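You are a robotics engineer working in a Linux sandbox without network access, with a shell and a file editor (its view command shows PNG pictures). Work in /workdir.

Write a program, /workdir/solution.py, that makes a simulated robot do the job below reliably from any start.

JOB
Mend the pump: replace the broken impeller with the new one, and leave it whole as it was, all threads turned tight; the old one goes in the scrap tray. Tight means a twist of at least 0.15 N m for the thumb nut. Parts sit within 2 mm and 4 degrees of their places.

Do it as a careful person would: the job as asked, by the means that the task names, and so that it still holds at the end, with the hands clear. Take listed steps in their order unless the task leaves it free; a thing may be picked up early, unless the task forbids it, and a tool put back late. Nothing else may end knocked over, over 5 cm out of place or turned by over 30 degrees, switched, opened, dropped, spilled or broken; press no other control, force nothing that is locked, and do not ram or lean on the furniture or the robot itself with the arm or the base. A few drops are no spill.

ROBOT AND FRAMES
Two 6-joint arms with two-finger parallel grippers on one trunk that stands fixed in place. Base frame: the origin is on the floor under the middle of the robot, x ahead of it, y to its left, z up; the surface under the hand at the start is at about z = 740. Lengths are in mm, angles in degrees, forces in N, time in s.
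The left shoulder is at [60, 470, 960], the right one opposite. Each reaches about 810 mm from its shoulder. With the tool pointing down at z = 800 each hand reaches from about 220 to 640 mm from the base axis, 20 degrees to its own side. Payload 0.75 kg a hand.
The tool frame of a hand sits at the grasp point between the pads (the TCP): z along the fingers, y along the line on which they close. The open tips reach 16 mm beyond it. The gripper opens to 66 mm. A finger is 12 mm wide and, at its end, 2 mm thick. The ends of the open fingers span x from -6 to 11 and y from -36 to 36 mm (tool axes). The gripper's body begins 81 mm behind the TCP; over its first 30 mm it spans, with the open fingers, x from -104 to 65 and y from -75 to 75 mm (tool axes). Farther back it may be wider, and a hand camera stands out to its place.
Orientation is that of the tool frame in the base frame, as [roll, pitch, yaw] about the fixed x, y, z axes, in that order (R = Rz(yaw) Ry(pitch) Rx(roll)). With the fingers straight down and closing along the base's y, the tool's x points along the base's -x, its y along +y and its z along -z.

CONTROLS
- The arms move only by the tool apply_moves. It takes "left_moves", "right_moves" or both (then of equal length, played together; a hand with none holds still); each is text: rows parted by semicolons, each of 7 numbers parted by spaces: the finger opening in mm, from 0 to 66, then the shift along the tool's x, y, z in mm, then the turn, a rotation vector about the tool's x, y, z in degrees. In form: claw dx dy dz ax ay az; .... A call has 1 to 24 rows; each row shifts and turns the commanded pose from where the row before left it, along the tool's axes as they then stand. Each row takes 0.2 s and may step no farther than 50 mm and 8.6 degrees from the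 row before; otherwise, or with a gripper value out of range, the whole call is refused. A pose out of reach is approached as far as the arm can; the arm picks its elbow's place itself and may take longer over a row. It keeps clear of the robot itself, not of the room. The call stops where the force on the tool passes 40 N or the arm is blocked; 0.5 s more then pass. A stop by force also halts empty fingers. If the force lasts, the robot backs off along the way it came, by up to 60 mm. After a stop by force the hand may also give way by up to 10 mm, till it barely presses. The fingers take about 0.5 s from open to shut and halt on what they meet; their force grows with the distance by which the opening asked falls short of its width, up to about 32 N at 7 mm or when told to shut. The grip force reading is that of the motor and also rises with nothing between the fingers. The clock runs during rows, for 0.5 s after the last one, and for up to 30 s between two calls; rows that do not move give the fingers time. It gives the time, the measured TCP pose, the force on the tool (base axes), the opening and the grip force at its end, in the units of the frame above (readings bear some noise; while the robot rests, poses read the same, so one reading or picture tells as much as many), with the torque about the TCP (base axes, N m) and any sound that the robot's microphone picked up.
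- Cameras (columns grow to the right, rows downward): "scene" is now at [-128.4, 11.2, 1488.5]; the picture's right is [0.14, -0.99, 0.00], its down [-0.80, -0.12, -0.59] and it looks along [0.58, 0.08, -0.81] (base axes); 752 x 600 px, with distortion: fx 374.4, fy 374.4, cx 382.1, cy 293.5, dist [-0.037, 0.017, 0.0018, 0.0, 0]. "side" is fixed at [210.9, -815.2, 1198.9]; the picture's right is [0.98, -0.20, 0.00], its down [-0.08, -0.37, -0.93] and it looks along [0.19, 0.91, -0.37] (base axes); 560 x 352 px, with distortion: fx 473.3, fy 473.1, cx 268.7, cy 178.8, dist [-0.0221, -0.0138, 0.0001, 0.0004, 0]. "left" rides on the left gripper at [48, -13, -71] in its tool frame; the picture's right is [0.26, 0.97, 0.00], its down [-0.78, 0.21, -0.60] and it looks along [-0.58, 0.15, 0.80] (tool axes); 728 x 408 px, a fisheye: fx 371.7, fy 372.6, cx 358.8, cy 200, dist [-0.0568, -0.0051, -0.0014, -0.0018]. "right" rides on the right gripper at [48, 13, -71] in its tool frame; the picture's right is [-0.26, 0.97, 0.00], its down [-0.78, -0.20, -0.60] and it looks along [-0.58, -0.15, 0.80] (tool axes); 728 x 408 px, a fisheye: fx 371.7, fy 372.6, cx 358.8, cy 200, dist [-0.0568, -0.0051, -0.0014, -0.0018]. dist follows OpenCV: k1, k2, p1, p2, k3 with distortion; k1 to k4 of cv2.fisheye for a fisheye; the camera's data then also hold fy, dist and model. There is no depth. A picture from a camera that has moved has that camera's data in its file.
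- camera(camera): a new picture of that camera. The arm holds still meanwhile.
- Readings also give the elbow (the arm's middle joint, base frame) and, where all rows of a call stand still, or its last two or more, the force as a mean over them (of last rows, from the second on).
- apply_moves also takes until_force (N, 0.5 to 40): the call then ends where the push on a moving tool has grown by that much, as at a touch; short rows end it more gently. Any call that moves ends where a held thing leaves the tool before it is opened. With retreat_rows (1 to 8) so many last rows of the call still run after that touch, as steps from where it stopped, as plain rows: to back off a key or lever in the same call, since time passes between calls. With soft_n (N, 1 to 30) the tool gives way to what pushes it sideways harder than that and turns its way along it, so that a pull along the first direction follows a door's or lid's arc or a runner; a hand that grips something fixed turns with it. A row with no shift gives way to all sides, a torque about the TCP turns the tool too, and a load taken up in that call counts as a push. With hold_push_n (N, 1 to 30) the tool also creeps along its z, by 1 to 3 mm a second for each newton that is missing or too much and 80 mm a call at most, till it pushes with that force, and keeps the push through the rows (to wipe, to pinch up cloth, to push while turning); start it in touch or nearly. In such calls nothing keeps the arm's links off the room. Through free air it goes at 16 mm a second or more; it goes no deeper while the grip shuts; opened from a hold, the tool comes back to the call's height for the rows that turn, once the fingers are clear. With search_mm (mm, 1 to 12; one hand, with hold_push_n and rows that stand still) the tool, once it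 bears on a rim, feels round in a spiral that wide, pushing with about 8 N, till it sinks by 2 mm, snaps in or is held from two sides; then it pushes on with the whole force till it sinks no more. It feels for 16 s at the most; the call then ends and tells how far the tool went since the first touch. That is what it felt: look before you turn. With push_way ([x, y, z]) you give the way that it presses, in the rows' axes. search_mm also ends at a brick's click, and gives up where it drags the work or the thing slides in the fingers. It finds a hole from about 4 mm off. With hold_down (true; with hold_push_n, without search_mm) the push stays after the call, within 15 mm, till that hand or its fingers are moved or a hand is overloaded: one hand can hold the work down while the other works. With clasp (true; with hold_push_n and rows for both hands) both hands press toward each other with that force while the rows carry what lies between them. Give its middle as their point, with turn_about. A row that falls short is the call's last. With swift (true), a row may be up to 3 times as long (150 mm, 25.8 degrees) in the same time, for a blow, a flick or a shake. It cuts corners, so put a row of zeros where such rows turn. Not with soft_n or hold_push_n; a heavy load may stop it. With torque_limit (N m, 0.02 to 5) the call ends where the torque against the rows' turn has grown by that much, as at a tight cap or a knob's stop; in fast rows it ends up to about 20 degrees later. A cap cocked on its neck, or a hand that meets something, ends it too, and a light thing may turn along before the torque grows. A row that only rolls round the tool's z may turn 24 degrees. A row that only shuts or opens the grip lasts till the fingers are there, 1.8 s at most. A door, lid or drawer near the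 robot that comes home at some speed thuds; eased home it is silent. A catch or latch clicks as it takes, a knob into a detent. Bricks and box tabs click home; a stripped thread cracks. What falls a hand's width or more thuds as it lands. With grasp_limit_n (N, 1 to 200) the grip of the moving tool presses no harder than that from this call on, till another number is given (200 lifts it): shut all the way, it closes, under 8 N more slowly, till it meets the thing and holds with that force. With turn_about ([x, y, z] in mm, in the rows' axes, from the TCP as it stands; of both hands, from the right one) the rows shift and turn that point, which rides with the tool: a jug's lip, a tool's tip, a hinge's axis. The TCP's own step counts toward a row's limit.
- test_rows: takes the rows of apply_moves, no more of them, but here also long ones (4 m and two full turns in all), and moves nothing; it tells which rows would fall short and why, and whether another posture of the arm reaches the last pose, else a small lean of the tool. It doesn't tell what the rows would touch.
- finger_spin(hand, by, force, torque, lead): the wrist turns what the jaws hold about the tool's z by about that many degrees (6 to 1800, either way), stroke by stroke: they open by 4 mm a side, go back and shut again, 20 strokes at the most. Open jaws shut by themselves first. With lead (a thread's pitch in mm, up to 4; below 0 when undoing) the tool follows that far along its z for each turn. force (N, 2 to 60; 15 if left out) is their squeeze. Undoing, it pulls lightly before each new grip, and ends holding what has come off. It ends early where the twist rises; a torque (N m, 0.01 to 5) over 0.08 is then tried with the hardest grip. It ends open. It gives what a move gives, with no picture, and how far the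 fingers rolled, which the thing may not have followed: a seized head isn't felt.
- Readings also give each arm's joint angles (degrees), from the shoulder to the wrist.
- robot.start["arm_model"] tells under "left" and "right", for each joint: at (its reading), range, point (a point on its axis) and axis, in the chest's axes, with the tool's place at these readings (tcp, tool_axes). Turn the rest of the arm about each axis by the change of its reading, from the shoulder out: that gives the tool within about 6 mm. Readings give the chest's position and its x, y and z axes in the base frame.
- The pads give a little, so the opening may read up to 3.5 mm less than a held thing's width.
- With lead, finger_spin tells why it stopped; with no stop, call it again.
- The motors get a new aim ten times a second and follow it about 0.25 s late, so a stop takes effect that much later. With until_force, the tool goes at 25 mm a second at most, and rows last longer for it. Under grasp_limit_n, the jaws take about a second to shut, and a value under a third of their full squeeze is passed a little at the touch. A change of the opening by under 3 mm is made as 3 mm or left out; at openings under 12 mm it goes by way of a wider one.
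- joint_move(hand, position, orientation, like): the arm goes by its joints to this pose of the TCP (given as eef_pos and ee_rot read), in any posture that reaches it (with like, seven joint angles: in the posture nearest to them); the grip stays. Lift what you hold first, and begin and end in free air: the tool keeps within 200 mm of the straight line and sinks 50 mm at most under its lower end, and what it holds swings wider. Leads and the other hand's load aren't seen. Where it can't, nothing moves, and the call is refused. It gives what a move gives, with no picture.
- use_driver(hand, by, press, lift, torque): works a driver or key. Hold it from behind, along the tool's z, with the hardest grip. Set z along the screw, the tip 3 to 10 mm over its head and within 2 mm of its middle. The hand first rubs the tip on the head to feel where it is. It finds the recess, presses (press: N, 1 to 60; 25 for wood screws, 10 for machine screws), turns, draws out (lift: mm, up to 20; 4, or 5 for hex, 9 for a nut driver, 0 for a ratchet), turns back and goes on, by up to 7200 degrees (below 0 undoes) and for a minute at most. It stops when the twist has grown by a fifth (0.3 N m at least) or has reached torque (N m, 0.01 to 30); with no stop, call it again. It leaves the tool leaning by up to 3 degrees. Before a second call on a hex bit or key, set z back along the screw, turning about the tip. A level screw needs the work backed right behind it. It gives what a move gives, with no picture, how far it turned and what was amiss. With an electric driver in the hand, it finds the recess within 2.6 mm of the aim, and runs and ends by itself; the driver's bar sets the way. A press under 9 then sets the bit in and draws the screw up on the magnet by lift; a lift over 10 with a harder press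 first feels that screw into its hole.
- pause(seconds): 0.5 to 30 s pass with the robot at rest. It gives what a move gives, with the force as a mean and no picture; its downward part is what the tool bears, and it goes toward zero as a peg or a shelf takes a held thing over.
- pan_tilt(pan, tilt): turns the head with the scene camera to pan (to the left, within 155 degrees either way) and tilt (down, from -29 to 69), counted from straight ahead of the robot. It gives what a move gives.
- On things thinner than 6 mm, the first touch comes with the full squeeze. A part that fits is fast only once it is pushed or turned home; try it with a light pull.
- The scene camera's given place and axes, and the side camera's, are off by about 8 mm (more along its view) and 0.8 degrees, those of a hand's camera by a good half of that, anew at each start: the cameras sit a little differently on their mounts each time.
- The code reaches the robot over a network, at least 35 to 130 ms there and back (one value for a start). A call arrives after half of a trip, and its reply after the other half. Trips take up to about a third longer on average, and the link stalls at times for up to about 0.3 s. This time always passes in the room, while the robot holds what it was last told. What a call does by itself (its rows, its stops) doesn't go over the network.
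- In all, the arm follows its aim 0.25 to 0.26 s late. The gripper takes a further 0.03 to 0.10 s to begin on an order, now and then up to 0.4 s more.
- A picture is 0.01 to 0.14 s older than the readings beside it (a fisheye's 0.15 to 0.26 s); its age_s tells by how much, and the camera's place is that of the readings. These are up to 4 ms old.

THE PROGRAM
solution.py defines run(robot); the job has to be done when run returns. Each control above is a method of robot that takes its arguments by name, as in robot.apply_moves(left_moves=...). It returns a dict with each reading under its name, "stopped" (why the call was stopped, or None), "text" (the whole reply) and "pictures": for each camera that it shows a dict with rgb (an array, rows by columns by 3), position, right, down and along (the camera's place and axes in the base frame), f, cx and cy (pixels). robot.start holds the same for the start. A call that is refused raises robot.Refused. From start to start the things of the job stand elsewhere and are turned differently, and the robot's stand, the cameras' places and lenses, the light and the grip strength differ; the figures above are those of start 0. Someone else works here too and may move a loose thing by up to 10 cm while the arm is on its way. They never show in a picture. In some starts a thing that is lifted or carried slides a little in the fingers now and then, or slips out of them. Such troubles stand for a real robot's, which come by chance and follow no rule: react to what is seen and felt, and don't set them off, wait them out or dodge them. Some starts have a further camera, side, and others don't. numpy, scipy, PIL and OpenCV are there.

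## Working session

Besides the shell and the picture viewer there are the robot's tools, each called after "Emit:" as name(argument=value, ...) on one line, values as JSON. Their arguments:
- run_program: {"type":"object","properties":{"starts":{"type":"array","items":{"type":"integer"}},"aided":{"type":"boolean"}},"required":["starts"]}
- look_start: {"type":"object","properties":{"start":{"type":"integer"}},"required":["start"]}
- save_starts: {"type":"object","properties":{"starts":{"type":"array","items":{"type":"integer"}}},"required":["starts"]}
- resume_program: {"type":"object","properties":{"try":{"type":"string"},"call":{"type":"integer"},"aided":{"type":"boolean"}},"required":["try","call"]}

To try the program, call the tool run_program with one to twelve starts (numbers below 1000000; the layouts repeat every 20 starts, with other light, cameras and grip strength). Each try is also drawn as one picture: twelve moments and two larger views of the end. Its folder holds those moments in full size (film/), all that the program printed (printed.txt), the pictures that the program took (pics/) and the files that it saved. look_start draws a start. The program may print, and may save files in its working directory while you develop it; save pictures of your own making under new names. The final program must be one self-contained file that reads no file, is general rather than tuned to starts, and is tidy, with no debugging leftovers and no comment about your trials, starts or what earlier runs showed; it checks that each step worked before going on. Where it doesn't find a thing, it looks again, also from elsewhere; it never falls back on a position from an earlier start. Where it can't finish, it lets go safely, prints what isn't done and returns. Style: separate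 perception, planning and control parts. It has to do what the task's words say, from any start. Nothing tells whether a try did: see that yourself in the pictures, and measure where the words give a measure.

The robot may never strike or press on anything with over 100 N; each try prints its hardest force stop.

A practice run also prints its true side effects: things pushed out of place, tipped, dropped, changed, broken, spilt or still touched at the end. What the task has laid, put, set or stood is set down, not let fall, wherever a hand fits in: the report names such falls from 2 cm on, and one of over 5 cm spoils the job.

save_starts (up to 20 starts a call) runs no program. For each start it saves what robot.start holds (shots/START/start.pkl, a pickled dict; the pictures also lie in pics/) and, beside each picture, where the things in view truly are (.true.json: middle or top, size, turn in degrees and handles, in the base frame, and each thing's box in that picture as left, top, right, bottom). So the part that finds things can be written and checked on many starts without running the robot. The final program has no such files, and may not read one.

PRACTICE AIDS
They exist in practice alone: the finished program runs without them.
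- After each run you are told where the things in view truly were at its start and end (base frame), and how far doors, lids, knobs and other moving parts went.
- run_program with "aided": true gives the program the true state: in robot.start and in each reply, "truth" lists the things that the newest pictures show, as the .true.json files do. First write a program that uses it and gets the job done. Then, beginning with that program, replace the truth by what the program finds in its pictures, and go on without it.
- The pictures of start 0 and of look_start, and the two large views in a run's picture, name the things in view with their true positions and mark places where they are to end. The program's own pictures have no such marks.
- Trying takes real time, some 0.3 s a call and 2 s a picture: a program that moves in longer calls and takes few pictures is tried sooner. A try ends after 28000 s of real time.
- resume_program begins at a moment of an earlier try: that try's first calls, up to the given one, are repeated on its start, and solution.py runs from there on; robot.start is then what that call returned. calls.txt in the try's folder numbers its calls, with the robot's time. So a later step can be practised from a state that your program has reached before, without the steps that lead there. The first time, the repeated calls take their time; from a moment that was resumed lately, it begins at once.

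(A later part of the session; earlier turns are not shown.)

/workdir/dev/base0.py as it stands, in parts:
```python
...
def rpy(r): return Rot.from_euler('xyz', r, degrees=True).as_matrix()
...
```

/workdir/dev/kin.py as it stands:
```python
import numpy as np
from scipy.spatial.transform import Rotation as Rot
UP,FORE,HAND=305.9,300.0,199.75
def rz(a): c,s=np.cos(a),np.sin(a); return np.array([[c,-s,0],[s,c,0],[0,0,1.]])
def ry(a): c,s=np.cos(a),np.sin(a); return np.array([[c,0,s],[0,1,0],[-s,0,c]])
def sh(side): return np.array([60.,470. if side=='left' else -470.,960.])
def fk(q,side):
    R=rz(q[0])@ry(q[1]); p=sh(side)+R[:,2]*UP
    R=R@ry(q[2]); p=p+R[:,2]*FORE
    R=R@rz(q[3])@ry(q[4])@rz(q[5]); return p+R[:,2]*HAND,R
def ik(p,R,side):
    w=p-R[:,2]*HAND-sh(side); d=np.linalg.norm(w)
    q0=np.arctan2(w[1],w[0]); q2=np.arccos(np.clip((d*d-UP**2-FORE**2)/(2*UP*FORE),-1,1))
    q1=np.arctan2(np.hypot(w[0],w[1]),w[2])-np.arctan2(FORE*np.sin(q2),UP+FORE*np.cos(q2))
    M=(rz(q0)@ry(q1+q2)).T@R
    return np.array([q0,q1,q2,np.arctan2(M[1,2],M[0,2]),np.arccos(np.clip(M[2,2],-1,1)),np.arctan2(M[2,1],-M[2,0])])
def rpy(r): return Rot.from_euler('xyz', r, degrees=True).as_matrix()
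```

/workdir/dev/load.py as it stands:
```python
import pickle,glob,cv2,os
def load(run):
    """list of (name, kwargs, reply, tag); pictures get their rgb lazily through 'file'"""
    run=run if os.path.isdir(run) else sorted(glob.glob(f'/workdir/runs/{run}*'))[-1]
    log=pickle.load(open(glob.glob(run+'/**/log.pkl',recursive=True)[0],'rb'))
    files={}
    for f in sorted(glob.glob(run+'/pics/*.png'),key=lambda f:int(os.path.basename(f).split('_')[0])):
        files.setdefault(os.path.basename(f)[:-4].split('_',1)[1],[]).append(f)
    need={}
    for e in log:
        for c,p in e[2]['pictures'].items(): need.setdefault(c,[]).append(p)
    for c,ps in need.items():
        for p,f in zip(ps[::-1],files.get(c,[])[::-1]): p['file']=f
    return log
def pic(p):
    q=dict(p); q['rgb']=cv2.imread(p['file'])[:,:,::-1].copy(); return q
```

```bash
cd /workdir
cat > dev/vis0.py <<'E'
import numpy as np, cv2
from scipy.spatial.transform import Rotation as Rot
from scipy.ndimage import map_coordinates
np.set_printoptions(precision=2,suppress=True,linewidth=200)
def pose(R=np.eye(3),p=(0,0,0)):
    T=np.eye(4); T[:3,:3]=R; T[:3,3]=p; return T
def turn(v): return Rot.from_rotvec(v,degrees=True).as_matrix()
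def apply(T,P): return P@T[:3,:3].T+T[:3,3]
inv=np.linalg.inv
class View:
    def __init__(s,pic):
        s.rgb=pic['rgb']; s.T=pose(Rot.from_matrix(np.column_stack([pic['right'],pic['down'],pic['along']])).as_matrix(),pic['position'])
        s.f=np.array([pic['f'],pic.get('fy',pic['f'])]); s.c=np.array([pic['cx'],pic['cy']]); s.k=np.array(pic['dist']); s.fish=pic['model']=='fisheye'
        s.img=cv2.GaussianBlur(s.rgb.astype(np.float32),(0,0),0.7)
    def project(s,P):
        r=np.hypot(P[...,0],P[...,1])+1e-9
        if s.fish:
            t=np.arctan2(r,P[...,2]); t2=t*t; k=s.k
            d=t*(1+t2*(k[0]+t2*(k[1]+t2*(k[2]+t2*k[3]))))
            return P[...,:2]*(d/r)[...,None]*s.f+s.c
        x=P[...,0]/P[...,2]; y=P[...,1]/P[...,2]; r2=x*x+y*y; k1,k2,p1,p2,k3=s.k
        g=1+r2*(k1+r2*(k2+r2*k3))
        return np.stack([x*g+2*p1*x*y+p2*(r2+2*x*x),y*g+p1*(r2+2*y*y)+2*p2*x*y],-1)*s.f+s.c
    def rays(s,px):
        px=np.asarray(px,float).reshape(-1,1,2); K=np.array([[s.f[0],0,s.c[0]],[0,s.f[1],s.c[1]],[0,0,1]])
        u=(cv2.fisheye.undistortPoints(px,K,s.k) if s.fish else cv2.undistortPoints(px,K,s.k)).reshape(-1,2)
        d=np.c_[u,np.ones(len(u))]; return d/np.linalg.norm(d,axis=1)[:,None]
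def circle(x,y,z,r,n=None):
    n=n or max(12,int(r*3)); a=np.arange(n)*2*np.pi/n
    return np.c_[x+r*np.cos(a),y+r*np.sin(a),np.full(n,z)],np.c_[-np.sin(a),np.cos(a),np.zeros(n)]
def line(a,b,n):
    a=np.array(a,float);b=np.array(b,float); t=(np.arange(n)+.5)/n
    return a+t[:,None]*(b-a),np.tile((b-a)/np.linalg.norm(b-a),(n,1))
def sides(x,y,r,z0,z1,eye,n=6):
    d=eye[:2]-(x,y); a=np.arctan2(d[1],d[0]); b=np.arccos(min(1,r/np.linalg.norm(d)))
    A=line((x+r*np.cos(a+b),y+r*np.sin(a+b),z0),(x+r*np.cos(a+b),y+r*np.sin(a+b),z1),n)
    B=line((x+r*np.cos(a-b),y+r*np.sin(a-b),z1),(x+r*np.cos(a-b),y+r*np.sin(a-b),z0),n)
    return np.r_[A[0],B[0]],np.r_[A[1],B[1]]
def hidden(P,eye,solids):
    h=np.zeros(len(P),bool); D=eye-P
    for x,y,r,z0,z1 in solids:
        r=r-0.3; dz=np.where(np.abs(D[:,2])<1e-6,1e-6,D[:,2])
        ta=(z0+.3-P[:,2])/dz; tb=(z1-.3-P[:,2])/dz
        lo=np.clip(np.minimum(ta,tb),0,1); hi=np.clip(np.maximum(ta,tb),0,1)
        o=P[:,:2]-(x,y); t=np.clip(-(o*D[:,:2]).sum(1)/((D[:,:2]**2).sum(1)+1e-9),lo,hi)
        h|=(hi>lo)&(np.linalg.norm(o+t[:,None]*D[:,:2],axis=1)<r)
    return h
def seek(v,px,nrm,rng,minimum=4.0):
    offs=np.arange(-rng-1,rng+1.01,0.5); tan=np.c_[-nrm[:,1],nrm[:,0]]
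    prof=0
    for k in (-1.5,0,1.5):
        q=(px[:,None]+offs[None,:,None]*nrm[:,None]+k*tan[:,None]).astype(np.float32)
        prof=prof+cv2.remap(v.img,q[...,0],q[...,1],cv2.INTER_LINEAR,borderMode=cv2.BORDER_REPLICATE)/3
    g=np.linalg.norm(prof[:,2:]-prof[:,:-2],axis=2); o=offs[1:-1]
    pk=np.zeros_like(g,bool); pk[:,1:-1]=(g[:,1:-1]>=g[:,:-2])&(g[:,1:-1]>g[:,2:])
    sc=np.sqrt(g)*pk*np.exp(-0.5*(o/(0.7*rng))**2); i=np.clip(sc.argmax(1),1,len(o)-2); n=np.arange(len(px))
    a,b,c=g[n,i-1],g[n,i],g[n,i+1]
    d=o[i]+0.25*np.clip((a-c)/(a-2*b+c-1e-6),-1,1)
    return d,(sc.max(1)>0)&(b>minimum)
def normals(v,T,P,D):
    px=v.project(apply(T,P)); t=v.project(apply(T,P+0.1*D))-px; t/=np.linalg.norm(t,axis=1)[:,None]+1e-12
    return px,np.c_[t[:,1],-t[:,0]]
def inside(v,px):
    h,w=v.rgb.shape[:2]; ok=(px[:,0]>3)&(px[:,0]<w-4)&(px[:,1]>3)&(px[:,1]<h-4)
    if hasattr(v,'mask'):
        q=np.clip(px.round().astype(int),0,(w-1,h-1)); ok&=~v.mask[q[:,1],q[:,0]]
    return ok
def darkmask(v):
    g=v.img.max(2); d=((g<0.33*np.median(g[g>50]))&(np.ptp(v.img,axis=2)<14)).astype(np.uint8)
    d=cv2.morphologyEx(d,cv2.MORPH_OPEN,np.ones((5,5)))
    n,l=cv2.connectedComponents(d); keep=np.unique(l[-30:]); keep=keep[keep>0]
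    v.mask=cv2.dilate(np.isin(l,keep).astype(np.uint8),np.ones((9,9)))>0
def nudge(T,x):
    o=T[:3,3]; R=turn(x[3:]); return pose(R@T[:3,:3],o+x[:3])
def fit(v,model,T,ranges=(8,6,4,3,2,2)):
    for rng in ranges:
        P,D,ok=model(inv(T)[:3,3]); px,nrm=normals(v,T,P,D); ok=ok&inside(v,px)
        P,px,nrm=P[ok],px[ok],nrm[ok]; d,good=seek(v,px,nrm,rng)
        J=np.stack([((v.project(apply(nudge(T,e*1e-2),P))-px)*nrm).sum(1)*100 for e in np.eye(6)],1)
        x=np.zeros(6)
        for _ in range(5):
            w=good/(1+((d-J@x)/(rng/3))**2)**2
            x=np.linalg.solve((J.T*w)@J+0.05*np.eye(6),(J.T*w)@d)
        T=nudge(T,x)
    return T,(good&(np.abs(d-J@x)<0.8)).mean(),len(d)
def draw(v,model,T,sc=2,im=None):
    im=cv2.resize(v.rgb[:,:,::-1],None,fx=sc,fy=sc,interpolation=cv2.INTER_CUBIC) if im is None else im
    P,D,ok=model(inv(T)[:3,3]); px=v.project(apply(T,P)); ok=ok&inside(v,px)
    for p in px[ok]:
        q=(p+.5)*sc-.5; cv2.circle(im,(int(q[0]*16),int(q[1]*16)),16,(0,255,0),-1,cv2.LINE_AA,4)
    return im
def search(v,model,T,sig=(8,8,8,3,3,2),n=1500,rng=np.random.default_rng(0)):
    P,D,ok=model(inv(T)[:3,3]); P,D=P[ok],D[ok]; px,nrm=normals(v,T,P,D)
    gx=cv2.Sobel(v.img,-1,1,0)/8; gy=cv2.Sobel(v.img,-1,0,1)/8; i=(gx**2+gy**2).argmax(2)[...,None]
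    gx=np.take_along_axis(gx,i,2)[...,0]; gy=np.take_along_axis(gy,i,2)[...,0]
    m=np.hypot(gx,gy); m=m/(m+5)*~v.mask; a=np.arctan2(gy,gx); b=(np.round(np.arctan2(nrm[:,1],nrm[:,0])/np.pi*8).astype(int))%8
    E=[(m*np.abs(np.cos(a-k*np.pi/8))**12).astype(np.float32) for k in range(8)]
    Pc=apply(T,P); mu=np.zeros(6); C=np.diag(np.square(sig,dtype=float)); h,w=m.shape
    for s in (12,9,7,5,4,3,2):
        M=np.stack([cv2.GaussianBlur(cv2.dilate(e,np.ones((s|1,s|1))),(0,0),s/2) for e in E]); 
        fill=M.mean()*1.3; M[:,v.mask]=fill; M[:,[0,-1],:]=fill; M[:,:,[0,-1]]=fill
        X=rng.multivariate_normal(mu,C,n); X[0]=mu
        q=v.project(np.einsum('kij,nj->kni',turn(X[:,3:]),Pc)+X[:,None,:3]).round().astype(int)
        sc=M[b,np.clip(q[...,1],0,h-1),np.clip(q[...,0],0,w-1)].mean(1)
        top=X[np.argsort(-sc)[:n//40]]; mu=top.mean(0); C=1.5*np.cov(top.T)+1e-3*np.eye(6)
    return pose(turn(top[0,3:]),top[0,:3])@T
E
cat > dev/pumpfit.py <<'E'
import sys; sys.path.insert(0,'/workdir/dev')
from vis0 import *; from load import *
from scipy.optimize import least_squares
STUDS=[(52*np.cos(np.radians(a)),52*np.sin(np.radians(a))) for a in (90,205,335)]
par=dict(px=75,py=65,ph=8,pr=8,pox=0,poy=0,to=17,ti=14,tz=123,br=35,bz=98,nr=11.5,sr=6,fr=8,fz=75,kz=97,kr=11.8)
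def plate(p,z):
    a,b,r=p['px'],p['py'],p['pr']; out=[line((a,-b+r,z),(a,b-r,z),25),line((a-r,b,z),(-a+r,b,z),25),line((-a,b-r,z),(-a,-b+r,z),25),line((-a+r,-b,z),(a-r,-b,z),25)]
    for k,(sx,sy) in enumerate([(1,1),(-1,1),(-1,-1),(1,-1)]):
        P,D=circle(sx*(a-r),sy*(b-r),z,r,16); out.append((P[4*k+1:4*k+4],D[4*k+1:4*k+4]))
    return np.vstack([o[0] for o in out])+(p['pox'],p['poy'],0),np.vstack([o[1] for o in out])
def make(p):
    def model(eye):
        c=[plate(p,p['ph']),circle(0,0,p['tz'],p['to'],50),circle(0,0,p['tz'],p['ti'],40),circle(0,0,p['bz'],p['br'],80),sides(0,0,p['to'],104,121,eye)]
        sol=[(0,0,p['to'],90,p['tz']),(0,0,p['br']-1,60,p['bz']),(0,0,40,55,72),(0,0,38,0,60)]
        for x,y in STUDS:
            c+=[circle(x,y,109,p['nr'],30),sides(x,y,p['sr'],78,94,eye,4),circle(x,y,p['fz'],p['fr'],16),sides(x,y,p['kr'],99,108,eye,3)]
            sol+=[(x,y,11.5,p['kz'],109),(x,y,p['sr'],73,100),(x,y,9,62,73)]
        P=np.vstack([k[0] for k in c]); D=np.vstack([k[1] for k in c])
        return P,D,~hidden(P,eye,sol)
    return model
def pumpT(truth):
    nuts=np.array([t['centre'][:2] for t in truth if t['name']=='thumb nut']); m=[t for t in truth if t['name']=='pump motor'][0]
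    f=lambda x:np.r_[np.min(np.linalg.norm(apply(pose(turn([0,0,x[2]]),(x[0],x[1],0)),np.c_[STUDS,[0,0,0]])[None,:,:2]-nuts[:,None],axis=2),1),x[:2]-m['centre'][:2],x[2]-m['yaw']]
    x=least_squares(f,[m['centre'][0]+.1,m['centre'][1]+.1,m['yaw']+.1]).x
    return pose(turn([0,0,x[2]]),(x[0],x[1],740))
def bundle(items,par,make,keys,rng=3):
    obs=[]
    for v,T in items:
        eye=inv(T)[:3,3]; P,D,ok=make(par)(eye); px,nrm=normals(v,T,P,D); ok&=inside(v,px); d,good=seek(v,px[ok],nrm[ok],rng)
        J=[((v.project(apply(nudge(T,e*1e-2),P[ok]))-px[ok])*nrm[ok]).sum(1)*100 for e in np.eye(6)]
        K=[((v.project(apply(T,make({**par,k:par[k]+.01})(eye)[0][ok]))-px[ok])*nrm[ok]).sum(1)*100 for k in keys]
        obs.append((np.stack(J,1),np.stack(K,1),d,good))
    n=len(keys); A=np.zeros((sum(len(o[2]) for o in obs),n+6*len(obs))); i=0
    for k,(J,K,d,g) in enumerate(obs): A[i:i+len(d),:n]=K; A[i:i+len(d),n+6*k:n+6*k+6]=J; i+=len(d)
    d=np.concatenate([o[2] for o in obs]); g=np.concatenate([o[3] for o in obs]); x=np.zeros(A.shape[1])
    for _ in range(5):
        w=g/(1+((d-A@x)/(rng/3))**2)**2; x=np.linalg.solve((A.T*w)@A+.05*np.eye(len(x)),(A.T*w)@d)
    for k,dx in zip(keys,x): par[k]+=dx
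    return [(v,nudge(T,x[n+6*k:n+6*k+6])) for k,(v,T) in enumerate(items)]
if __name__=='__main__':
    log=load('003_start0'); W=pumpT(log[0][2]['truth']); print(W)
    views=[View(pic(e[2]['pictures'][c])) for e in log[1:] for c in ('right','left') if c in e[2]['pictures']]
    items=[]
    for v in views[7:19]+views[26:]:
        darkmask(v); T0=inv(v.T)@W; T=search(v,make(par),T0); T,q,n=fit(v,make(par),T); E=W@inv(T)
        print('%.2f'%q,n,E[:3,3]-v.T[:3,3],Rot.from_matrix(E[:3,:3]@v.T[:3,:3].T).as_rotvec(degrees=True)); items.append((v,T,q))
    its=[(v,T) for v,T,q in items if q>0.3]
    for r in (5,4,4,3,3,2,2,2): its=bundle(its,par,make,[k for k in par if k not in('kz','tz')],r)
    print({k:round(float(x),2) for k,x in par.items()})
    cv2.imwrite('view/a.png',np.vstack([np.hstack([draw(*its[k][:1],make(par),its[k][1])[:600,300:1100] for k in ks]) for ks in ((0,3),(9,10))]))
E
time python3 dev/pumpfit.py
```

```text
[[  0.27   0.96   0.   335.07]
 [ -0.96   0.27  -0.     3.95]
 [ -0.     0.     1.   740.  ]
 [  0.     0.     0.     1.  ]]
0.65 387 [ 1.92  2.33 -6.36] [1.87 1.28 0.18]
0.58 367 [ 1.93  3.03 -6.57] [ 1.78  1.3  -0.08]
0.53 328 [ 1.08  1.96 -7.22] [2.25 0.88 0.11]
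0.61 285 [ 2.53  4.61 -4.96] [ 1.88  0.23 -0.26]
0.71 208 [ 3.61  5.24 -3.42] [ 2.27  0.25 -0.79]
0.64 341 [-2.64  1.93 -9.39] [ 2.61  0.42 -0.03]
0.58 313 [-2.73  1.78 -8.72] [2.54 0.84 1.37]
0.56 322 [ 2.77 -0.35 -5.91] [ 2.56  0.98 -0.3 ]
0.62 362 [ 2.62 -2.48 -4.55] [1.99 1.09 0.04]
0.61 370 [ 0.54  3.12 -9.3 ] [ 2.15  0.44 -0.31]
0.55 358 [ 5.62  6.75 -1.49] [ 1.03  2.12 -0.73]
0.65 387 [ 1.37  2.34 -6.15] [1.89 1.27 0.09]
0.66 382 [-2.73 -3.74 -9.35] [-2.12 -0.06 -0.64]
0.63 361 [-2.25 -5.18 -9.26] [-2.  -0.1 -0.5]
0.54 312 [-2.55 -4.72 -8.78] [-1.89 -0.19 -0.61]
0.62 258 [-0.21 -7.6  -6.8 ] [-1.94 -0.73 -0.3 ]
0.68 221 [ 1.1  -8.8  -4.98] [-1.82 -0.9  -0.06]
0.63 330 [ 0.57 -2.59 -7.93] [-1.67  0.01 -0.93]
0.57 330 [ 2.49 -0.94 -6.2 ] [-1.15  1.07 -0.65]
0.62 307 [ -4.5   -3.68 -10.13] [-2.34  0.52 -0.38]
0.65 324 [ -5.6   -0.75 -10.15] [-2.47  0.78 -0.76]
0.61 390 [ -1.98  -5.88 -11.  ] [-2.39 -0.1  -0.22]
0.52 360 [  2.27 -10.73  -6.78] [-1.6  -0.12 -0.01]
0.66 380 [-3.2  -3.59 -9.05] [-2.17 -0.15 -0.61]
{'px': 74.78, 'py': 64.81, 'ph': 13.15, 'pr': 8.3, 'pox': -0.38, 'poy': 0.54, 'to': 17.17, 'ti': 13.99, 'tz': 123.0, 'br': 34.1, 'bz': 95.41, 'nr': 11.73, 'sr': 5.89, 'fr': 8.17, 'fz': 74.88, 'kz': 97.0, 'kr': 11.94}
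real	0m27.588s
user	0m26.591s
sys	0m2.193s
```

View /workdir/view/a.png

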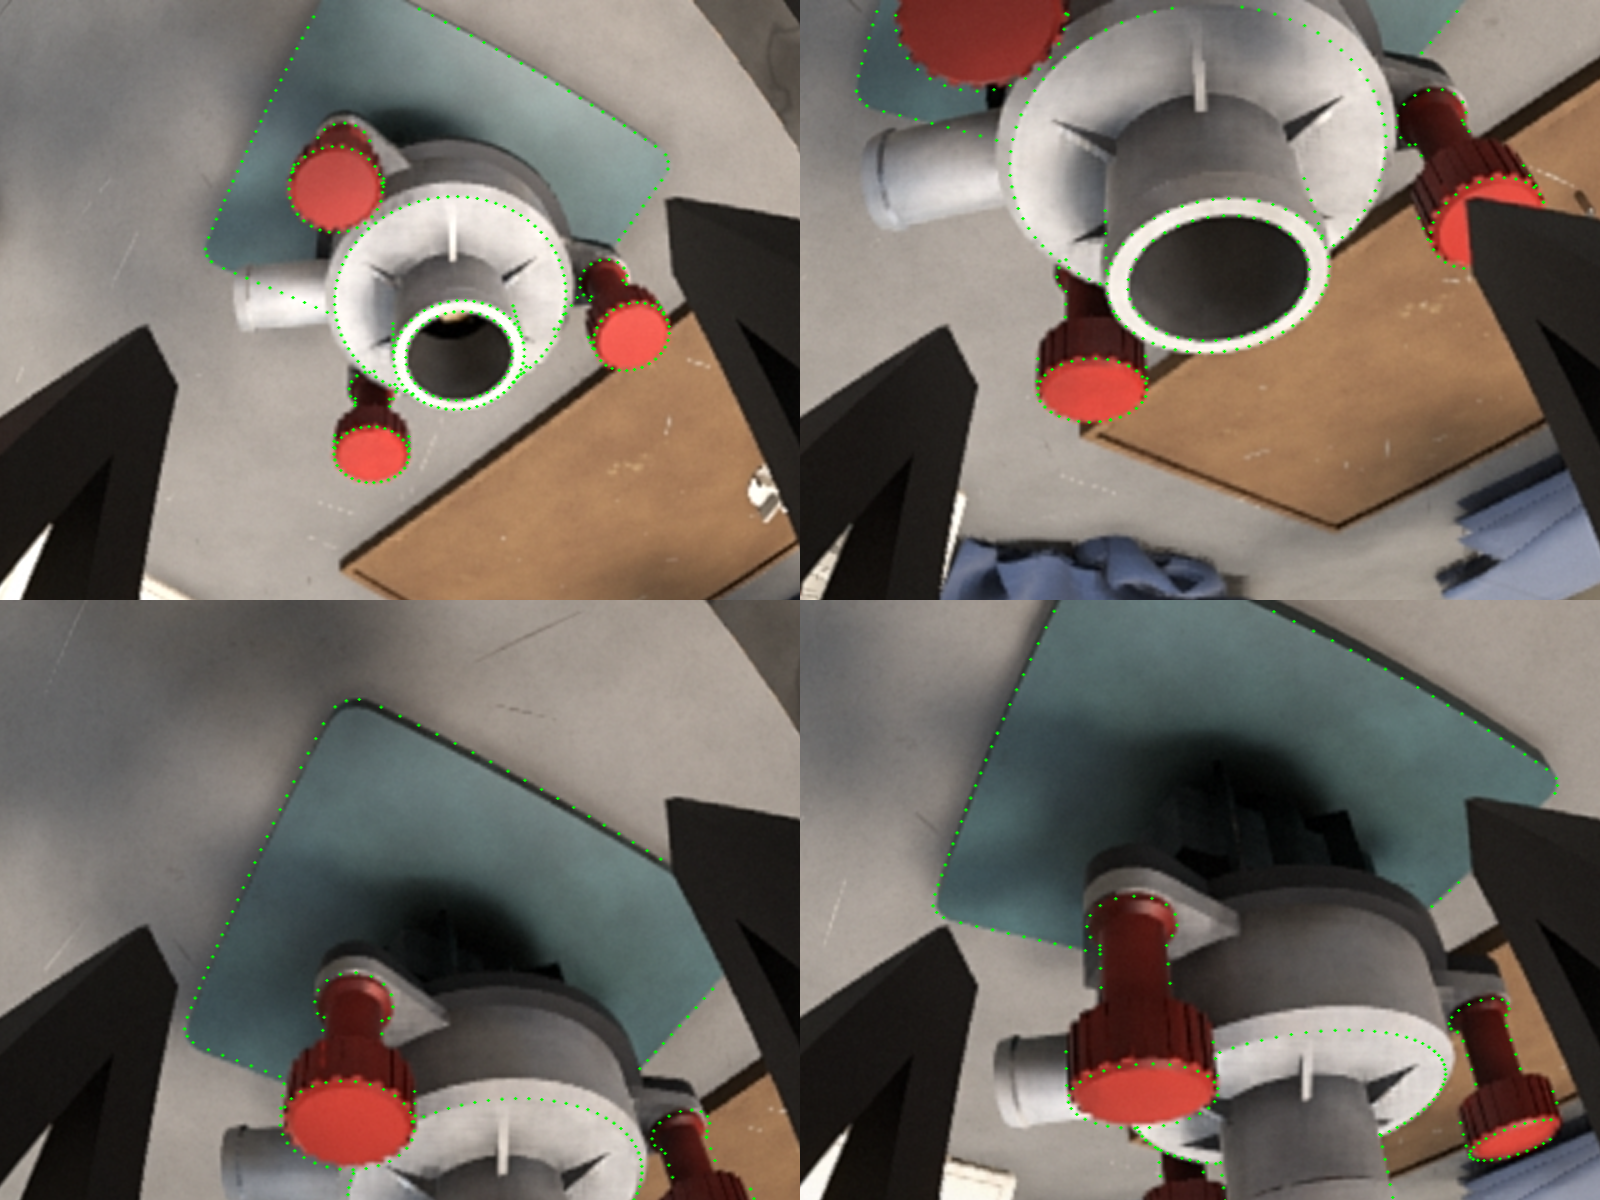

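```bash
cd /workdir; python3 - <<'E'
import sys; sys.path.insert(0,'dev')
from load import *; import numpy as np
log=load('003_start1')
fs=[e[2]['pictures']['left']['file'] for e in log[1:] if 'left' in e[2]['pictures']][:7]
print([e[2]['left_finger_gap'] for e in log[1:] if e[0]=='pause'][23:31])
ims=[]
for f in [fs[0],fs[2],fs[3],fs[5]]:
    im=cv2.imread(f).astype(float); im=(255*np.clip(im/110,0,1)**0.8).astype(np.uint8)
    for x in range(0,728,50): cv2.line(im,(x,0),(x,6),(0,0,255)); cv2.putText(im,str(x),(x-10,16),0,.3,(0,0,255))
    for y in range(0,408,50): cv2.line(im,(0,y),(6,y),(0,0,255)); cv2.putText(im,str(y),(8,y+3),0,.3,(0,0,255))
    ims.append(im)
cv2.imwrite('view/a.png',np.vstack([np.hstack(ims[:2]),np.hstack(ims[2:])]))
E
```

```text
[65.9, 50.0, 35.9, 24.1, 11.8, 0.0, 65.9, 65.9]
```

View /workdir/view/a.png

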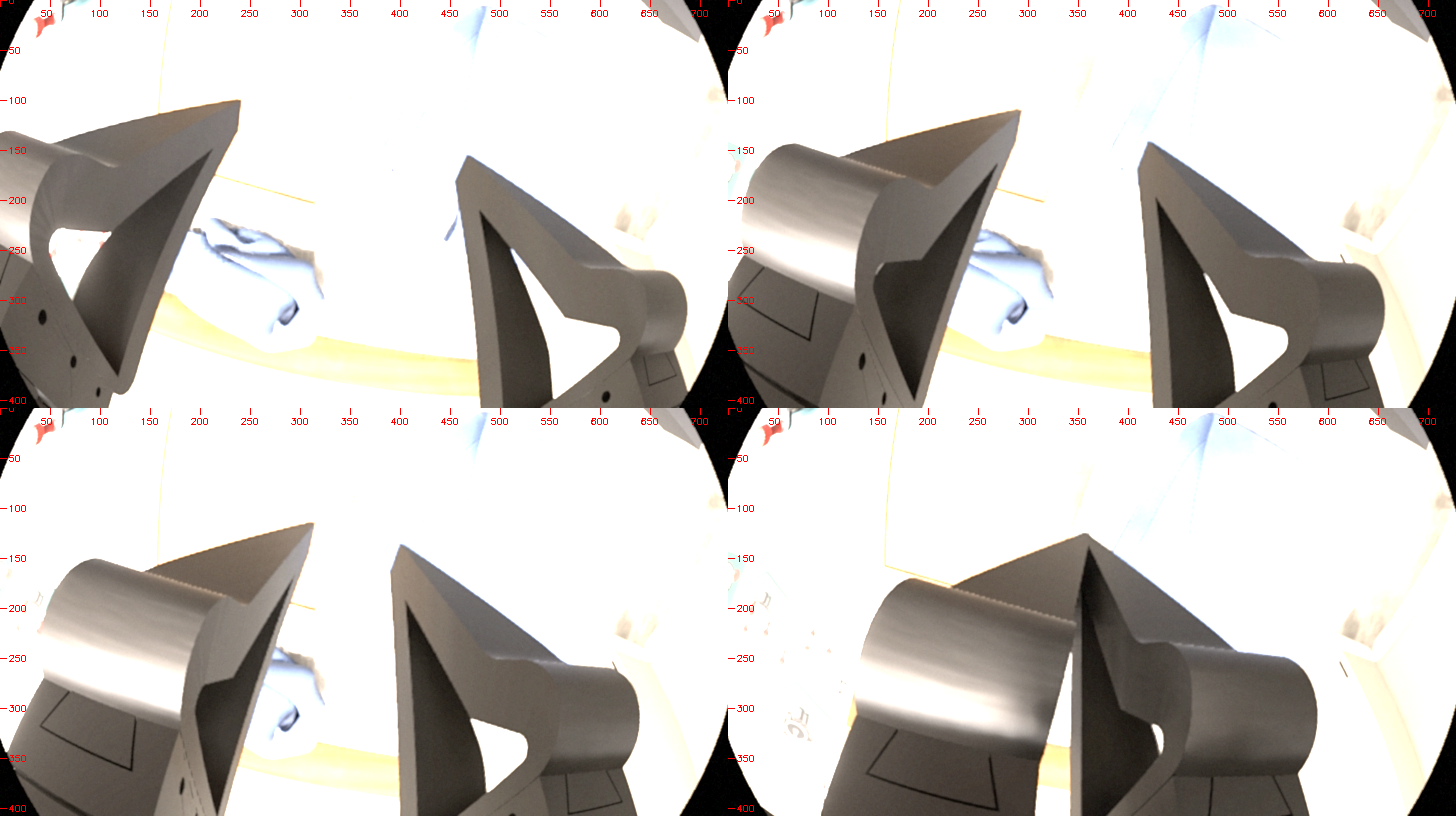

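```bash
cd /workdir; cat > dev/fingerfit.py <<'E'
import sys; sys.path.insert(0,'/workdir/dev')
from vis0 import *; from load import *; from kin import rpy
import pickle
from scipy.optimize import least_squares
log=load('003_start1'); st=log[0][2]
def mount(p,r,side): return inv(pose(rpy(r[side+'_ee_rot']),r[side+'_eef_pos']))@View(p).T
v=View(pic(st['pictures']['left'])); M=mount(pic(st['pictures']['left']),st,'left')
def tri(obs,sg):
    f=lambda x:np.concatenate([v.project(apply(inv(M),np.array([x[0],x[1]+sg*g/2,x[2]])))-np.array(px) for g,px in obs])
    r=least_squares(f,[0,0,0.]); return r.x,np.abs(r.fun).max().round(1)
print('tip near',tri([(66,(240,100)),(36,(292,110)),(24,(313,115)),(0,(357,126))],-1),tri([(66,(468,156)),(36,(421,142)),(24,(401,137)),(0,(359,126))],1))
print('tip far',tri([(66,(456,182)),(36,(410,167)),(24,(391,162))],1))
print('roof end',tri([(66,(115,167)),(36,(207,187)),(24,(243,195)),(0,(345,213))],-1),tri([(66,(578,266)),(36,(512,256)),(24,(490,250)),(0,(408,235))],1))
print('roof outer',tri([(66,(50,143)),(36,(113,156)),(24,(143,164)),(0,(222,178))],-1),tri([(66,(625,268)),(36,(586,261)),(24,(563,255)),(0,(505,242))],1))
print('hole apex',tri([(66,(482,212)),(36,(430,197)),(24,(407,191))],1))
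print('hole corner',tri([(66,(565,317)),(36,(503,313)),(24,(472,310)),(0,(393,301))],1))
print('cyl',tri([(66,(645,310)),(36,(582,318)),(24,(553,320)),(0,(463,312))],1))
E
python3 dev/fingerfit.py
```

```text
tip near (array([ 6.31, -2.03, 22.23]), np.float64(1.1)) (array([ 6.17, -1.41, 21.76]), np.float64(0.9))
tip far (array([-2.29, -1.88, 20.98]), np.float64(2.5))
roof end (array([ 18.65,  -7.13, -32.81]), np.float64(6.2)) (array([ 16.87,   2.85, -32.09]), np.float64(5.8))
roof outer (array([ 18.57, -23.64, -30.7 ]), np.float64(1.8)) (array([ 18.58,  17.9 , -32.05]), np.float64(2.9))
hole apex (array([ 1.6 , -0.47,  1.95]), np.float64(2.2))
hole corner (array([  9.89,   2.54, -38.13]), np.float64(2.1))
cyl (array([ 23.06,   4.29, -49.1 ]), np.float64(7.6))
```

```bash
cd /workdir; cat > dev/fingerfit2.py <<'E'
import sys; sys.path.insert(0,'/workdir/dev')
from vis0 import *; from load import *; from kin import rpy
import pickle
def mount(p,r,side): return inv(pose(rpy(r[side+'_ee_rot']),r[side+'_eef_pos']))@View(p).T
par=dict(ax=6.,ay=0.3,az=16.,bx=18.5,by=20.8,nx=6.,ny=0.,fx=-3.5,fy=0.,fz=16.,cx=-6.,cy=0.)
def edges(p,gap):
    out=[]
    for s in (-1,1):
        Y=lambda x,y,z:(x,s*(y+gap/2),z)
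        out+=[line(Y(p['ax'],p['ay'],p['az']),Y(p['bx'],p['by'],-37),30),line(Y(p['nx'],p['ny'],p['az']),Y(p['fx'],p['fy'],p['fz']),10),line(Y(p['fx'],p['fy'],p['fz']),Y(p['cx'],p['cy'],-30),30)]
    P=np.vstack([o[0] for o in out]); D=np.vstack([o[1] for o in out]); ok=np.ones(len(P),bool)
    ok[[0,24,25,26,27,28,29,30,39,40]]=False; ok[70:]=ok[:70]
    return P,D,ok
data=[]
for s in range(20):
    st=pickle.load(open(f'shots/{s}/start.pkl','rb'))
    for h in ('left','right'): data.append([(s,h),[(View(st['pictures'][h]),st[h+'_finger_gap'])],inv(mount(st['pictures'][h],st,h))])
for s in (0,1,8):
    log=load(f'003_start{s}')
    for h in ('left','right'):
        vs=[(View(pic(e[2]['pictures'][h])),log[i-1][2][h+'_finger_gap']) for i,e in enumerate(log) if i>0 and h in e[2]['pictures']][:3]
        [d for d in data if d[0]==(s,h)][0][1]+=vs
def coarse(v,T,gap):
    P,D,ok=edges(par,gap); P,D=P[ok],D[ok]; px,n=normals(v,T,P,D); g=np.log(v.img.mean(2)+10); g=cv2.GaussianBlur(g,(0,0),1.5)
    ctr=np.repeat(v.project(apply(T,np.array([[4,-gap/2-3,0],[4,gap/2+3,0]]))),len(P)//2,0); n=n*np.sign(((px-ctr)*n).sum(1))[:,None]
    X=np.stack(np.meshgrid(*[np.arange(-9,9.1,0.75)]*2,np.arange(-12,12.1,1.5)),-1).reshape(-1,3)
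    q=v.project(apply(T,P)[None]+X[:,None]); at=lambda q:g[np.clip(q[...,1].round().astype(int),0,407),np.clip(q[...,0].round().astype(int),0,727)]
    sc=np.clip(at(q+2*n)-at(q-2*n),-.5,.7).mean(1); return pose(p=X[sc.argmax()])@T
items=[[k,vs,coarse(vs[0][0],T,vs[0][1]),T] for k,vs,T in data]
keys=list(par)
for rng in (8,6,5,4,3,3,2,2,2):
    rows=[];dd=[];gg=[]; n=len(keys); N=n+6*len(items)
    for i,(k,vs,T,T0) in enumerate(items):
        for v,gap in vs:
            P,D,ok=edges(par,gap); px,nr=normals(v,T,P[ok],D[ok]); d,g=seek(v,px,nr,rng,10); A=np.zeros((len(d),N))
            for j,e in enumerate(np.eye(6)): A[:,n+6*i+j]=((v.project(apply(nudge(T,e*1e-2),P[ok]))-px)*nr).sum(1)*100
            for j,kk in enumerate(keys): A[:,j]=((v.project(apply(T,edges({**par,kk:par[kk]+.01},gap)[0][ok]))-px)*nr).sum(1)*100
            rows.append(A);dd.append(d);gg.append(g)
    A=np.vstack(rows);d=np.concatenate(dd);g=np.concatenate(gg)
    cur=np.concatenate([np.zeros(n)]+[np.r_[T[:3,3]-T0[:3,3],Rot.from_matrix(T[:3,:3]@T0[:3,:3].T).as_rotvec(degrees=True)] for k,vs,T,T0 in items])
    pr=np.r_[np.full(n,.01),np.tile([.1,.1,.1,10,10,10],len(items))]; x=np.zeros(N)
    for _ in range(4):
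        w=g/(1+((d-A@x)/(rng/3))**2)**2; x=np.linalg.solve((A.T*w)@A+np.diag(pr),(A.T*w)@d-pr*cur)
    for kk,dx in zip(keys,x): par[kk]+=dx
    for i,it in enumerate(items): it[2]=nudge(it[2],x[n+6*i:n+6*i+6])
print({k:round(float(x),2) for k,x in par.items()},'inl',(np.abs(d-A@x)<.6).mean(),np.median(np.abs(d-A@x)))
c=cur[n:].reshape(-1,6); print('mean',c.mean(0),'std',c.std(0),'max',np.abs(c).max(0)); print(c[[0,1,2,3,16,17]])
pickle.dump({it[0]:inv(it[2]) for it in items},open('dev/mounts.pkl','wb'))
it=items[2]; cv2.imwrite('view/a.png',np.hstack([draw(v,lambda e:edges(par,g),it[2],1) for v,g in (it[1][0],it[1][3])]))
E
time python3 dev/fingerfit2.py
```

```text
{'ax': 7.84, 'ay': 2.29, 'az': 17.55, 'bx': 18.9, 'by': 25.66, 'nx': 4.63, 'ny': -0.03, 'fx': -1.88, 'fy': -0.06, 'fz': 17.52, 'cx': -19.0, 'cy': 4.7} inl 0.9841954022988506 0.0965559385755138
mean [-0.47 -0.07 -0.05  0.01 -0.08 -0.01] std [2.82 3.31 4.63 0.19 0.22 0.25] max [ 6.62  9.17 10.97  0.46  0.57  0.66]
[[  3.14   2.97 -10.79   0.04  -0.37   0.01]
 [ -0.96   2.   -10.76  -0.27   0.17   0.02]
 [ -2.19  -2.     4.69  -0.17   0.01   0.34]
 [  0.74   1.81  -3.21   0.14   0.06  -0.08]
 [ -1.13  -2.62  -0.61   0.4   -0.13   0.1 ]
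 [  0.05  -4.38   2.93   0.1    0.04  -0.38]]
real	0m11.785s
user	0m11.633s
sys	0m1.691s
```

View /workdir/view/a.png

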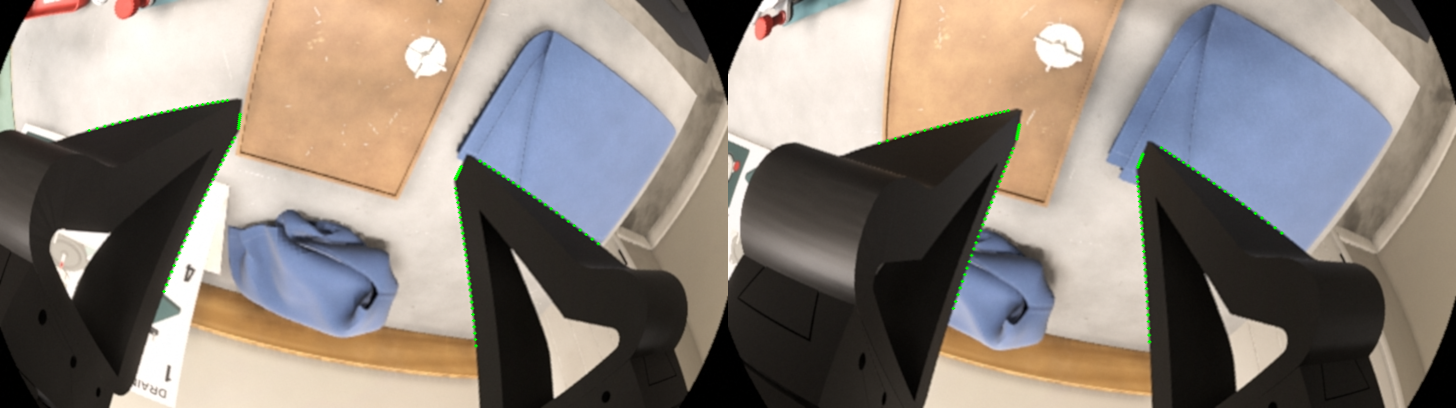

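```bash
cd /workdir
cat > dev/pumpfit2.py <<'E'
import sys; sys.path.insert(0,'/workdir/dev')
from pumpfit import *
import pickle
par=dict(px=75,py=65,ph=12,pr=8,pox=0,poy=0,to=17.1,ti=14,tz=123,br=34,bz=95.5,b2r=36,b2z=93.5,nr=11.7,sr=5.9,fr=8.1,fz=75,kz=97,kr=11.9,qx=75,qy=65,qz=0)
def make(p):
    def model(eye):
        lo=plate({**p,'px':p['qx'],'py':p['qy']},p['qz']); 
        c=[lo,plate(p,p['ph']),circle(0,0,p['tz'],p['to'],50),circle(0,0,p['tz'],p['ti'],40),circle(0,0,p['bz'],p['br'],60),circle(0,0,p['b2z'],p['b2r'],80),sides(0,0,p['to'],104,121,eye)]
        sol=[(0,0,p['to'],90,p['tz']),(0,0,34,60,95),(0,0,36,60,93),(0,0,40,55,72),(0,0,38,0,60)]+[(r*np.cos(.6),r*np.sin(.6),11,72,94) for r in (42,52,62)]
        for x,y in STUDS:
            c+=[circle(x,y,109,p['nr'],30),sides(x,y,p['sr'],78,94,eye,4),circle(x,y,p['fz'],p['fr'],16),sides(x,y,p['kr'],99,108,eye,3)]
            sol+=[(x,y,11.5,p['kz'],109),(x,y,p['sr'],73,100),(x,y,9,62,73)]
        P=np.vstack([k[0] for k in c]); D=np.vstack([k[1] for k in c]); ok=~hidden(P,eye,sol)
        ok[:len(lo[0])]&=((eye-lo[0])[:,:2]*np.c_[lo[1][:,1],-lo[1][:,0]]).sum(1)>25
        return P,D,ok
    return model
if __name__=='__main__':
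  its=[];meta=[]
  for s in (0,1,8):
    log=load(f'003_start{s}'); W=pumpT(log[0][2]['truth'])
    for h in ('right','left'):
        for i,e in [(i,e) for i,e in enumerate(log) if i and h in e[2]['pictures']][7:]:
            v=View(pic(e[2]['pictures'][h])); darkmask(v); T=search(v,make(par),inv(v.T)@W,n=1000); T,q,n=fit(v,make(par),T)
            if q>0.35: its.append((v,T)); meta.append((s,h,W,v.T,log[i-1][2],log[i-3][2]))
            else: print('bad',s,h,i,q)
  for r in (4,3,3,2,2,2): its=bundle(its,par,make,[k for k in par if k not in('kz','tz','pox','poy')],r)
  print({k:round(float(x),2) for k,x in par.items()})
  pickle.dump([(m,T) for m,(v,T) in zip(meta,its)],open('dev/armdata.pkl','wb'))
E
time python3 dev/pumpfit2.py; cat > dev/armfit.py <<'E'
import sys; sys.path.insert(0,'/workdir/dev')
from vis0 import *; from kin import *
import pickle
data=pickle.load(open('dev/armdata.pkl','rb')); mounts=pickle.load(open('dev/mounts.pkl','rb'))
last=None
for (s,h,W,VT,r,r0),T in data:
    tool=W@inv(T)@inv(mounts[(s,h)]); rd=pose(rpy(r[h+'_ee_rot']),r[h+'_eef_pos'])
    q=ik(rd[:3,3],rd[:3,:3],h); qt=ik(tool[:3,3],tool[:3,:3],h)
    if s!=8: print(s,h[0],np.degrees(q).round(0),tool[:3,3]-rd[:3,3],np.degrees(qt-q))
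E
python3 dev/armfit.py
```

```text
{'px': 74.41, 'py': 64.4, 'ph': 14.48, 'pr': 8.33, 'pox': 0.0, 'poy': 0.0, 'to': 17.19, 'ti': 13.93, 'tz': 123.0, 'br': 34.13, 'bz': 95.32, 'b2r': 37.16, 'b2z': 92.39, 'nr': 11.7, 'sr': 5.84, 'fr': 8.14, 'fz': 74.37, 'kz': 97.0, 'kr': 11.91, 'qx': 75.26, 'qy': 65.05, 'qz': 7.54}
0 r [60. 38. 60.  0. 82.  0.] [-3.11  0.03  3.16] [-0.48 -1.81  2.37  1.97 -2.43 -0.99]
0 r [60. 41. 66.  0. 73.  0.] [-2.58  0.56  2.88] [-0.46 -1.63  2.24  1.97 -2.52 -1.03]
0 r [60. 50. 51.  0. 79.  0.] [-2.67  0.65  3.57] [-0.41 -1.82  2.57  1.89 -2.58 -0.93]
0 r [60. 38. 76.  0. 47. -0.] [-1.5  -0.9   4.42] [-0.42 -1.52  2.1   1.93 -2.44 -1.01]
0 r [60. 37. 80. -0. 34.  0.] [-0.69 -2.08  5.01] [-0.42 -1.5   2.18  1.95 -2.65 -0.96]
0 r [ 57.  48.  55.  -0.  77. -48.] [-1.69  0.34  3.11] [-0.72 -1.6   2.26  2.4  -2.35 -1.25]
0 r [ 56.  55.  42.   0.  84. -94.] [-0.39  0.87  3.39] [-0.83 -1.18  1.56  2.53 -1.62 -1.28]
0 r [63. 49. 54. -0. 78. 48.] [-3.25  1.15  3.71] [-0.18 -1.55  2.04  1.5  -2.1  -0.66]
0 r [64. 55. 42. -0. 83. 94.] [-2.74  2.5   3.66] [-0.11 -0.99  1.13  1.34 -1.33 -0.42]
0 r [60. 36. 80. -0. 64.  0.] [-2.1   0.94  1.59] [-0.4  -1.32  1.91  1.79 -2.54 -0.95]
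0 r [60. 30. 97. -0. 32. -0.] [-0.28  0.04  3.17] [-0.2  -0.99  1.42  1.06 -2.24 -0.04]
0 r [60. 38. 59.  0. 82. -0.] [-3.16 -0.22  2.89] [-0.46 -1.89  2.56  1.91 -2.59 -1.04]
0 l [-59.  37.  62.   0.  82.  -0.] [-3.99 -1.24  2.76] [ 0.06 -1.64  2.12 -1.33 -2.34  1.18]
0 l [-59.  40.  67.   0.  72.  -0.] [-3.91 -1.33  2.27] [ 0.12 -1.93  2.83 -1.55 -3.36  1.41]
0 l [-59.  48.  53.   0.  78.  -0.] [-3.48 -2.03  3.47] [ 0.09 -1.46  1.92 -1.42 -2.1   1.12]
0 l [-59.  37.  77.   1.  47.  -0.] [-2.7  -0.8   4.33] [ 0.03 -1.39  1.9  -1.23 -2.47  1.31]
0 l [-59.  36.  81.   1.  33.  -1.] [-2.29 -0.29  4.89] [-0.04 -1.31  1.9  -0.89 -2.66  0.86]
0 l [-63.  46.  57.   0.  76. -48.] [-3.82 -2.63  2.94] [-0.16 -1.11  1.39 -0.95 -1.72  1.02]
0 l [-63.  53.  45.   1.  82. -94.] [-3.96 -3.65  3.33] [-0.25 -0.61  0.46 -0.83 -0.82  0.66]
0 l [-57.  48.  57.   0.  76.  48.] [-2.36 -1.54  3.08] [ 0.37 -1.39  1.86 -1.83 -2.09  1.68]
0 l [-56.  54.  44.   0.  82.  94.] [-1.71 -1.79  3.03] [ 0.48 -1.03  1.32 -2.03 -1.43  1.64]
0 l [-59.  35.  82.   0.  62.  -0.] [-3.2  -2.77  1.13] [ 0.01 -1.2   1.79 -1.4  -2.73  1.24]
0 l [-59.  29.  99.   1.  31.  -1.] [-1.29 -2.21  2.46] [ 0.11 -0.79  1.34 -1.81 -2.63  1.67]
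0 l [-59.  37.  62.   0.  81.  -0.] [-4.39 -1.45  3.16] [-0.03 -1.55  1.9  -1.25 -2.07  1.02]
1 r [62. 36. 63. -0. 81.  0.] [  1.02 -11.28   4.58] [-2.48 -0.82  0.54  4.06  2.11 -2.73]
1 r [62. 39. 68. -0. 71.  0.] [  1.41 -11.41   3.85] [-2.47 -0.96  0.93  4.13  1.68 -2.83]
1 r [62. 48. 55. -0. 77. -0.] [  2.01 -11.45   4.86] [-2.34 -1.03  0.98  3.98  1.68 -2.61]
1 r [62. 36. 78. -0. 46.  0.] [  4.35 -13.23   1.11] [-2.55 -1.05  1.24  4.93  1.29 -3.62]
1 r [62. 36. 82. -0. 33. -0.] [  6.49 -14.12   0.05] [-2.43 -0.98  1.13  5.2   1.45 -3.62]
1 r [ 59.  46.  58.  -0.  76. -48.] [  2.09 -11.28   4.15] [-2.61 -0.73  0.58  4.49  1.96 -2.92]
1 r [ 58.  53.  45.  -0.  82. -94.] [  3.54 -10.89   4.46] [-2.65  0.12 -0.93  4.6   3.26 -2.81]
1 r [65. 47. 57. -0. 76. 48.] [  1.97 -11.13   4.89] [-2.12 -0.94  0.79  3.56  1.91 -2.26]
1 r [66. 53. 46. -1. 82. 94.] [ 2.65 -9.89  4.94] [-1.91 -0.19 -0.54  3.27  3.01 -1.94]
1 r [62. 34. 83. -0. 62.  0.] [  1.29 -10.32   2.58] [-2.35 -0.79  0.8   3.81  1.49 -2.59]
1 r [62. 29. 99. -1. 31.  1.] [  5.44 -11.73  -0.13] [-2.36 -0.53  0.44  4.33  1.83 -2.98]
1 r [62. 36. 62. -0. 81. -0.] [  0.89 -11.32   4.51] [-2.46 -0.89  0.66  4.04  1.98 -2.67]
1 l [-61.  34.  66.   0.  80.  -0.] [-5.42 -5.18  1.05] [-1.07 -1.66  2.44  0.45 -3.69 -4.08]
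1 l [-61.  38.  72.   0.  70.  -0.] [-5.45 -5.39  0.66] [-1.06 -1.56  2.51  0.44 -3.96 -4.17]
1 l [-61.  45.  59.   0.  76.  -0.] [-5.64 -5.83  0.85] [-1.04 -1.7   2.84  0.47 -4.14 -4.44]
1 l [-61.  35.  81.   1.  45.  -0.] [-6.25 -4.8   3.69] [-1.07 -1.46  2.37  0.8  -3.91 -4.31]
1 l [-61.  34.  85.   1.  32.  -0.] [-7.48 -4.13  4.9 ] [-1.19 -1.45  2.51  1.62 -4.12 -4.95]
1 l [-65.  44.  62.   1.  74. -48.] [-6.35 -6.43  0.87] [-1.29 -1.33  2.16  0.88 -3.55 -4.65]
1 l [-65.  50.  51.   1.  79. -94.] [-6.63 -7.79  0.62] [-1.45 -0.76  1.28  1.24 -2.66 -4.67]
1 l [-58.  45.  61.   0.  75.  48.] [-3.97 -5.43  0.95] [-0.66 -1.49  2.43 -0.13 -3.71 -3.68]
1 l [-57.  50.  50.   0.  80.  94.] [-3.15 -5.95  1.02] [-0.51 -1.16  1.9  -0.32 -3.05 -3.51]
1 l [-61.  33.  86.   1.  61.  -0.] [-4.61 -5.99 -0.63] [-1.14 -1.26  2.28  0.64 -4.27 -4.52]
1 l [-61.  27. 102.   1.  30.  -1.] [-4.92 -5.84  2.22] [-0.94 -0.88  1.89  0.28 -4.22 -4.02]
1 l [-61.  34.  66.   1.  80.  -0.] [-5.83 -5.03  0.98] [-1.12 -1.78  2.66  0.48 -3.88 -4.27]
real	1m15.274s
user	1m15.107s
sys	0m6.252s
```

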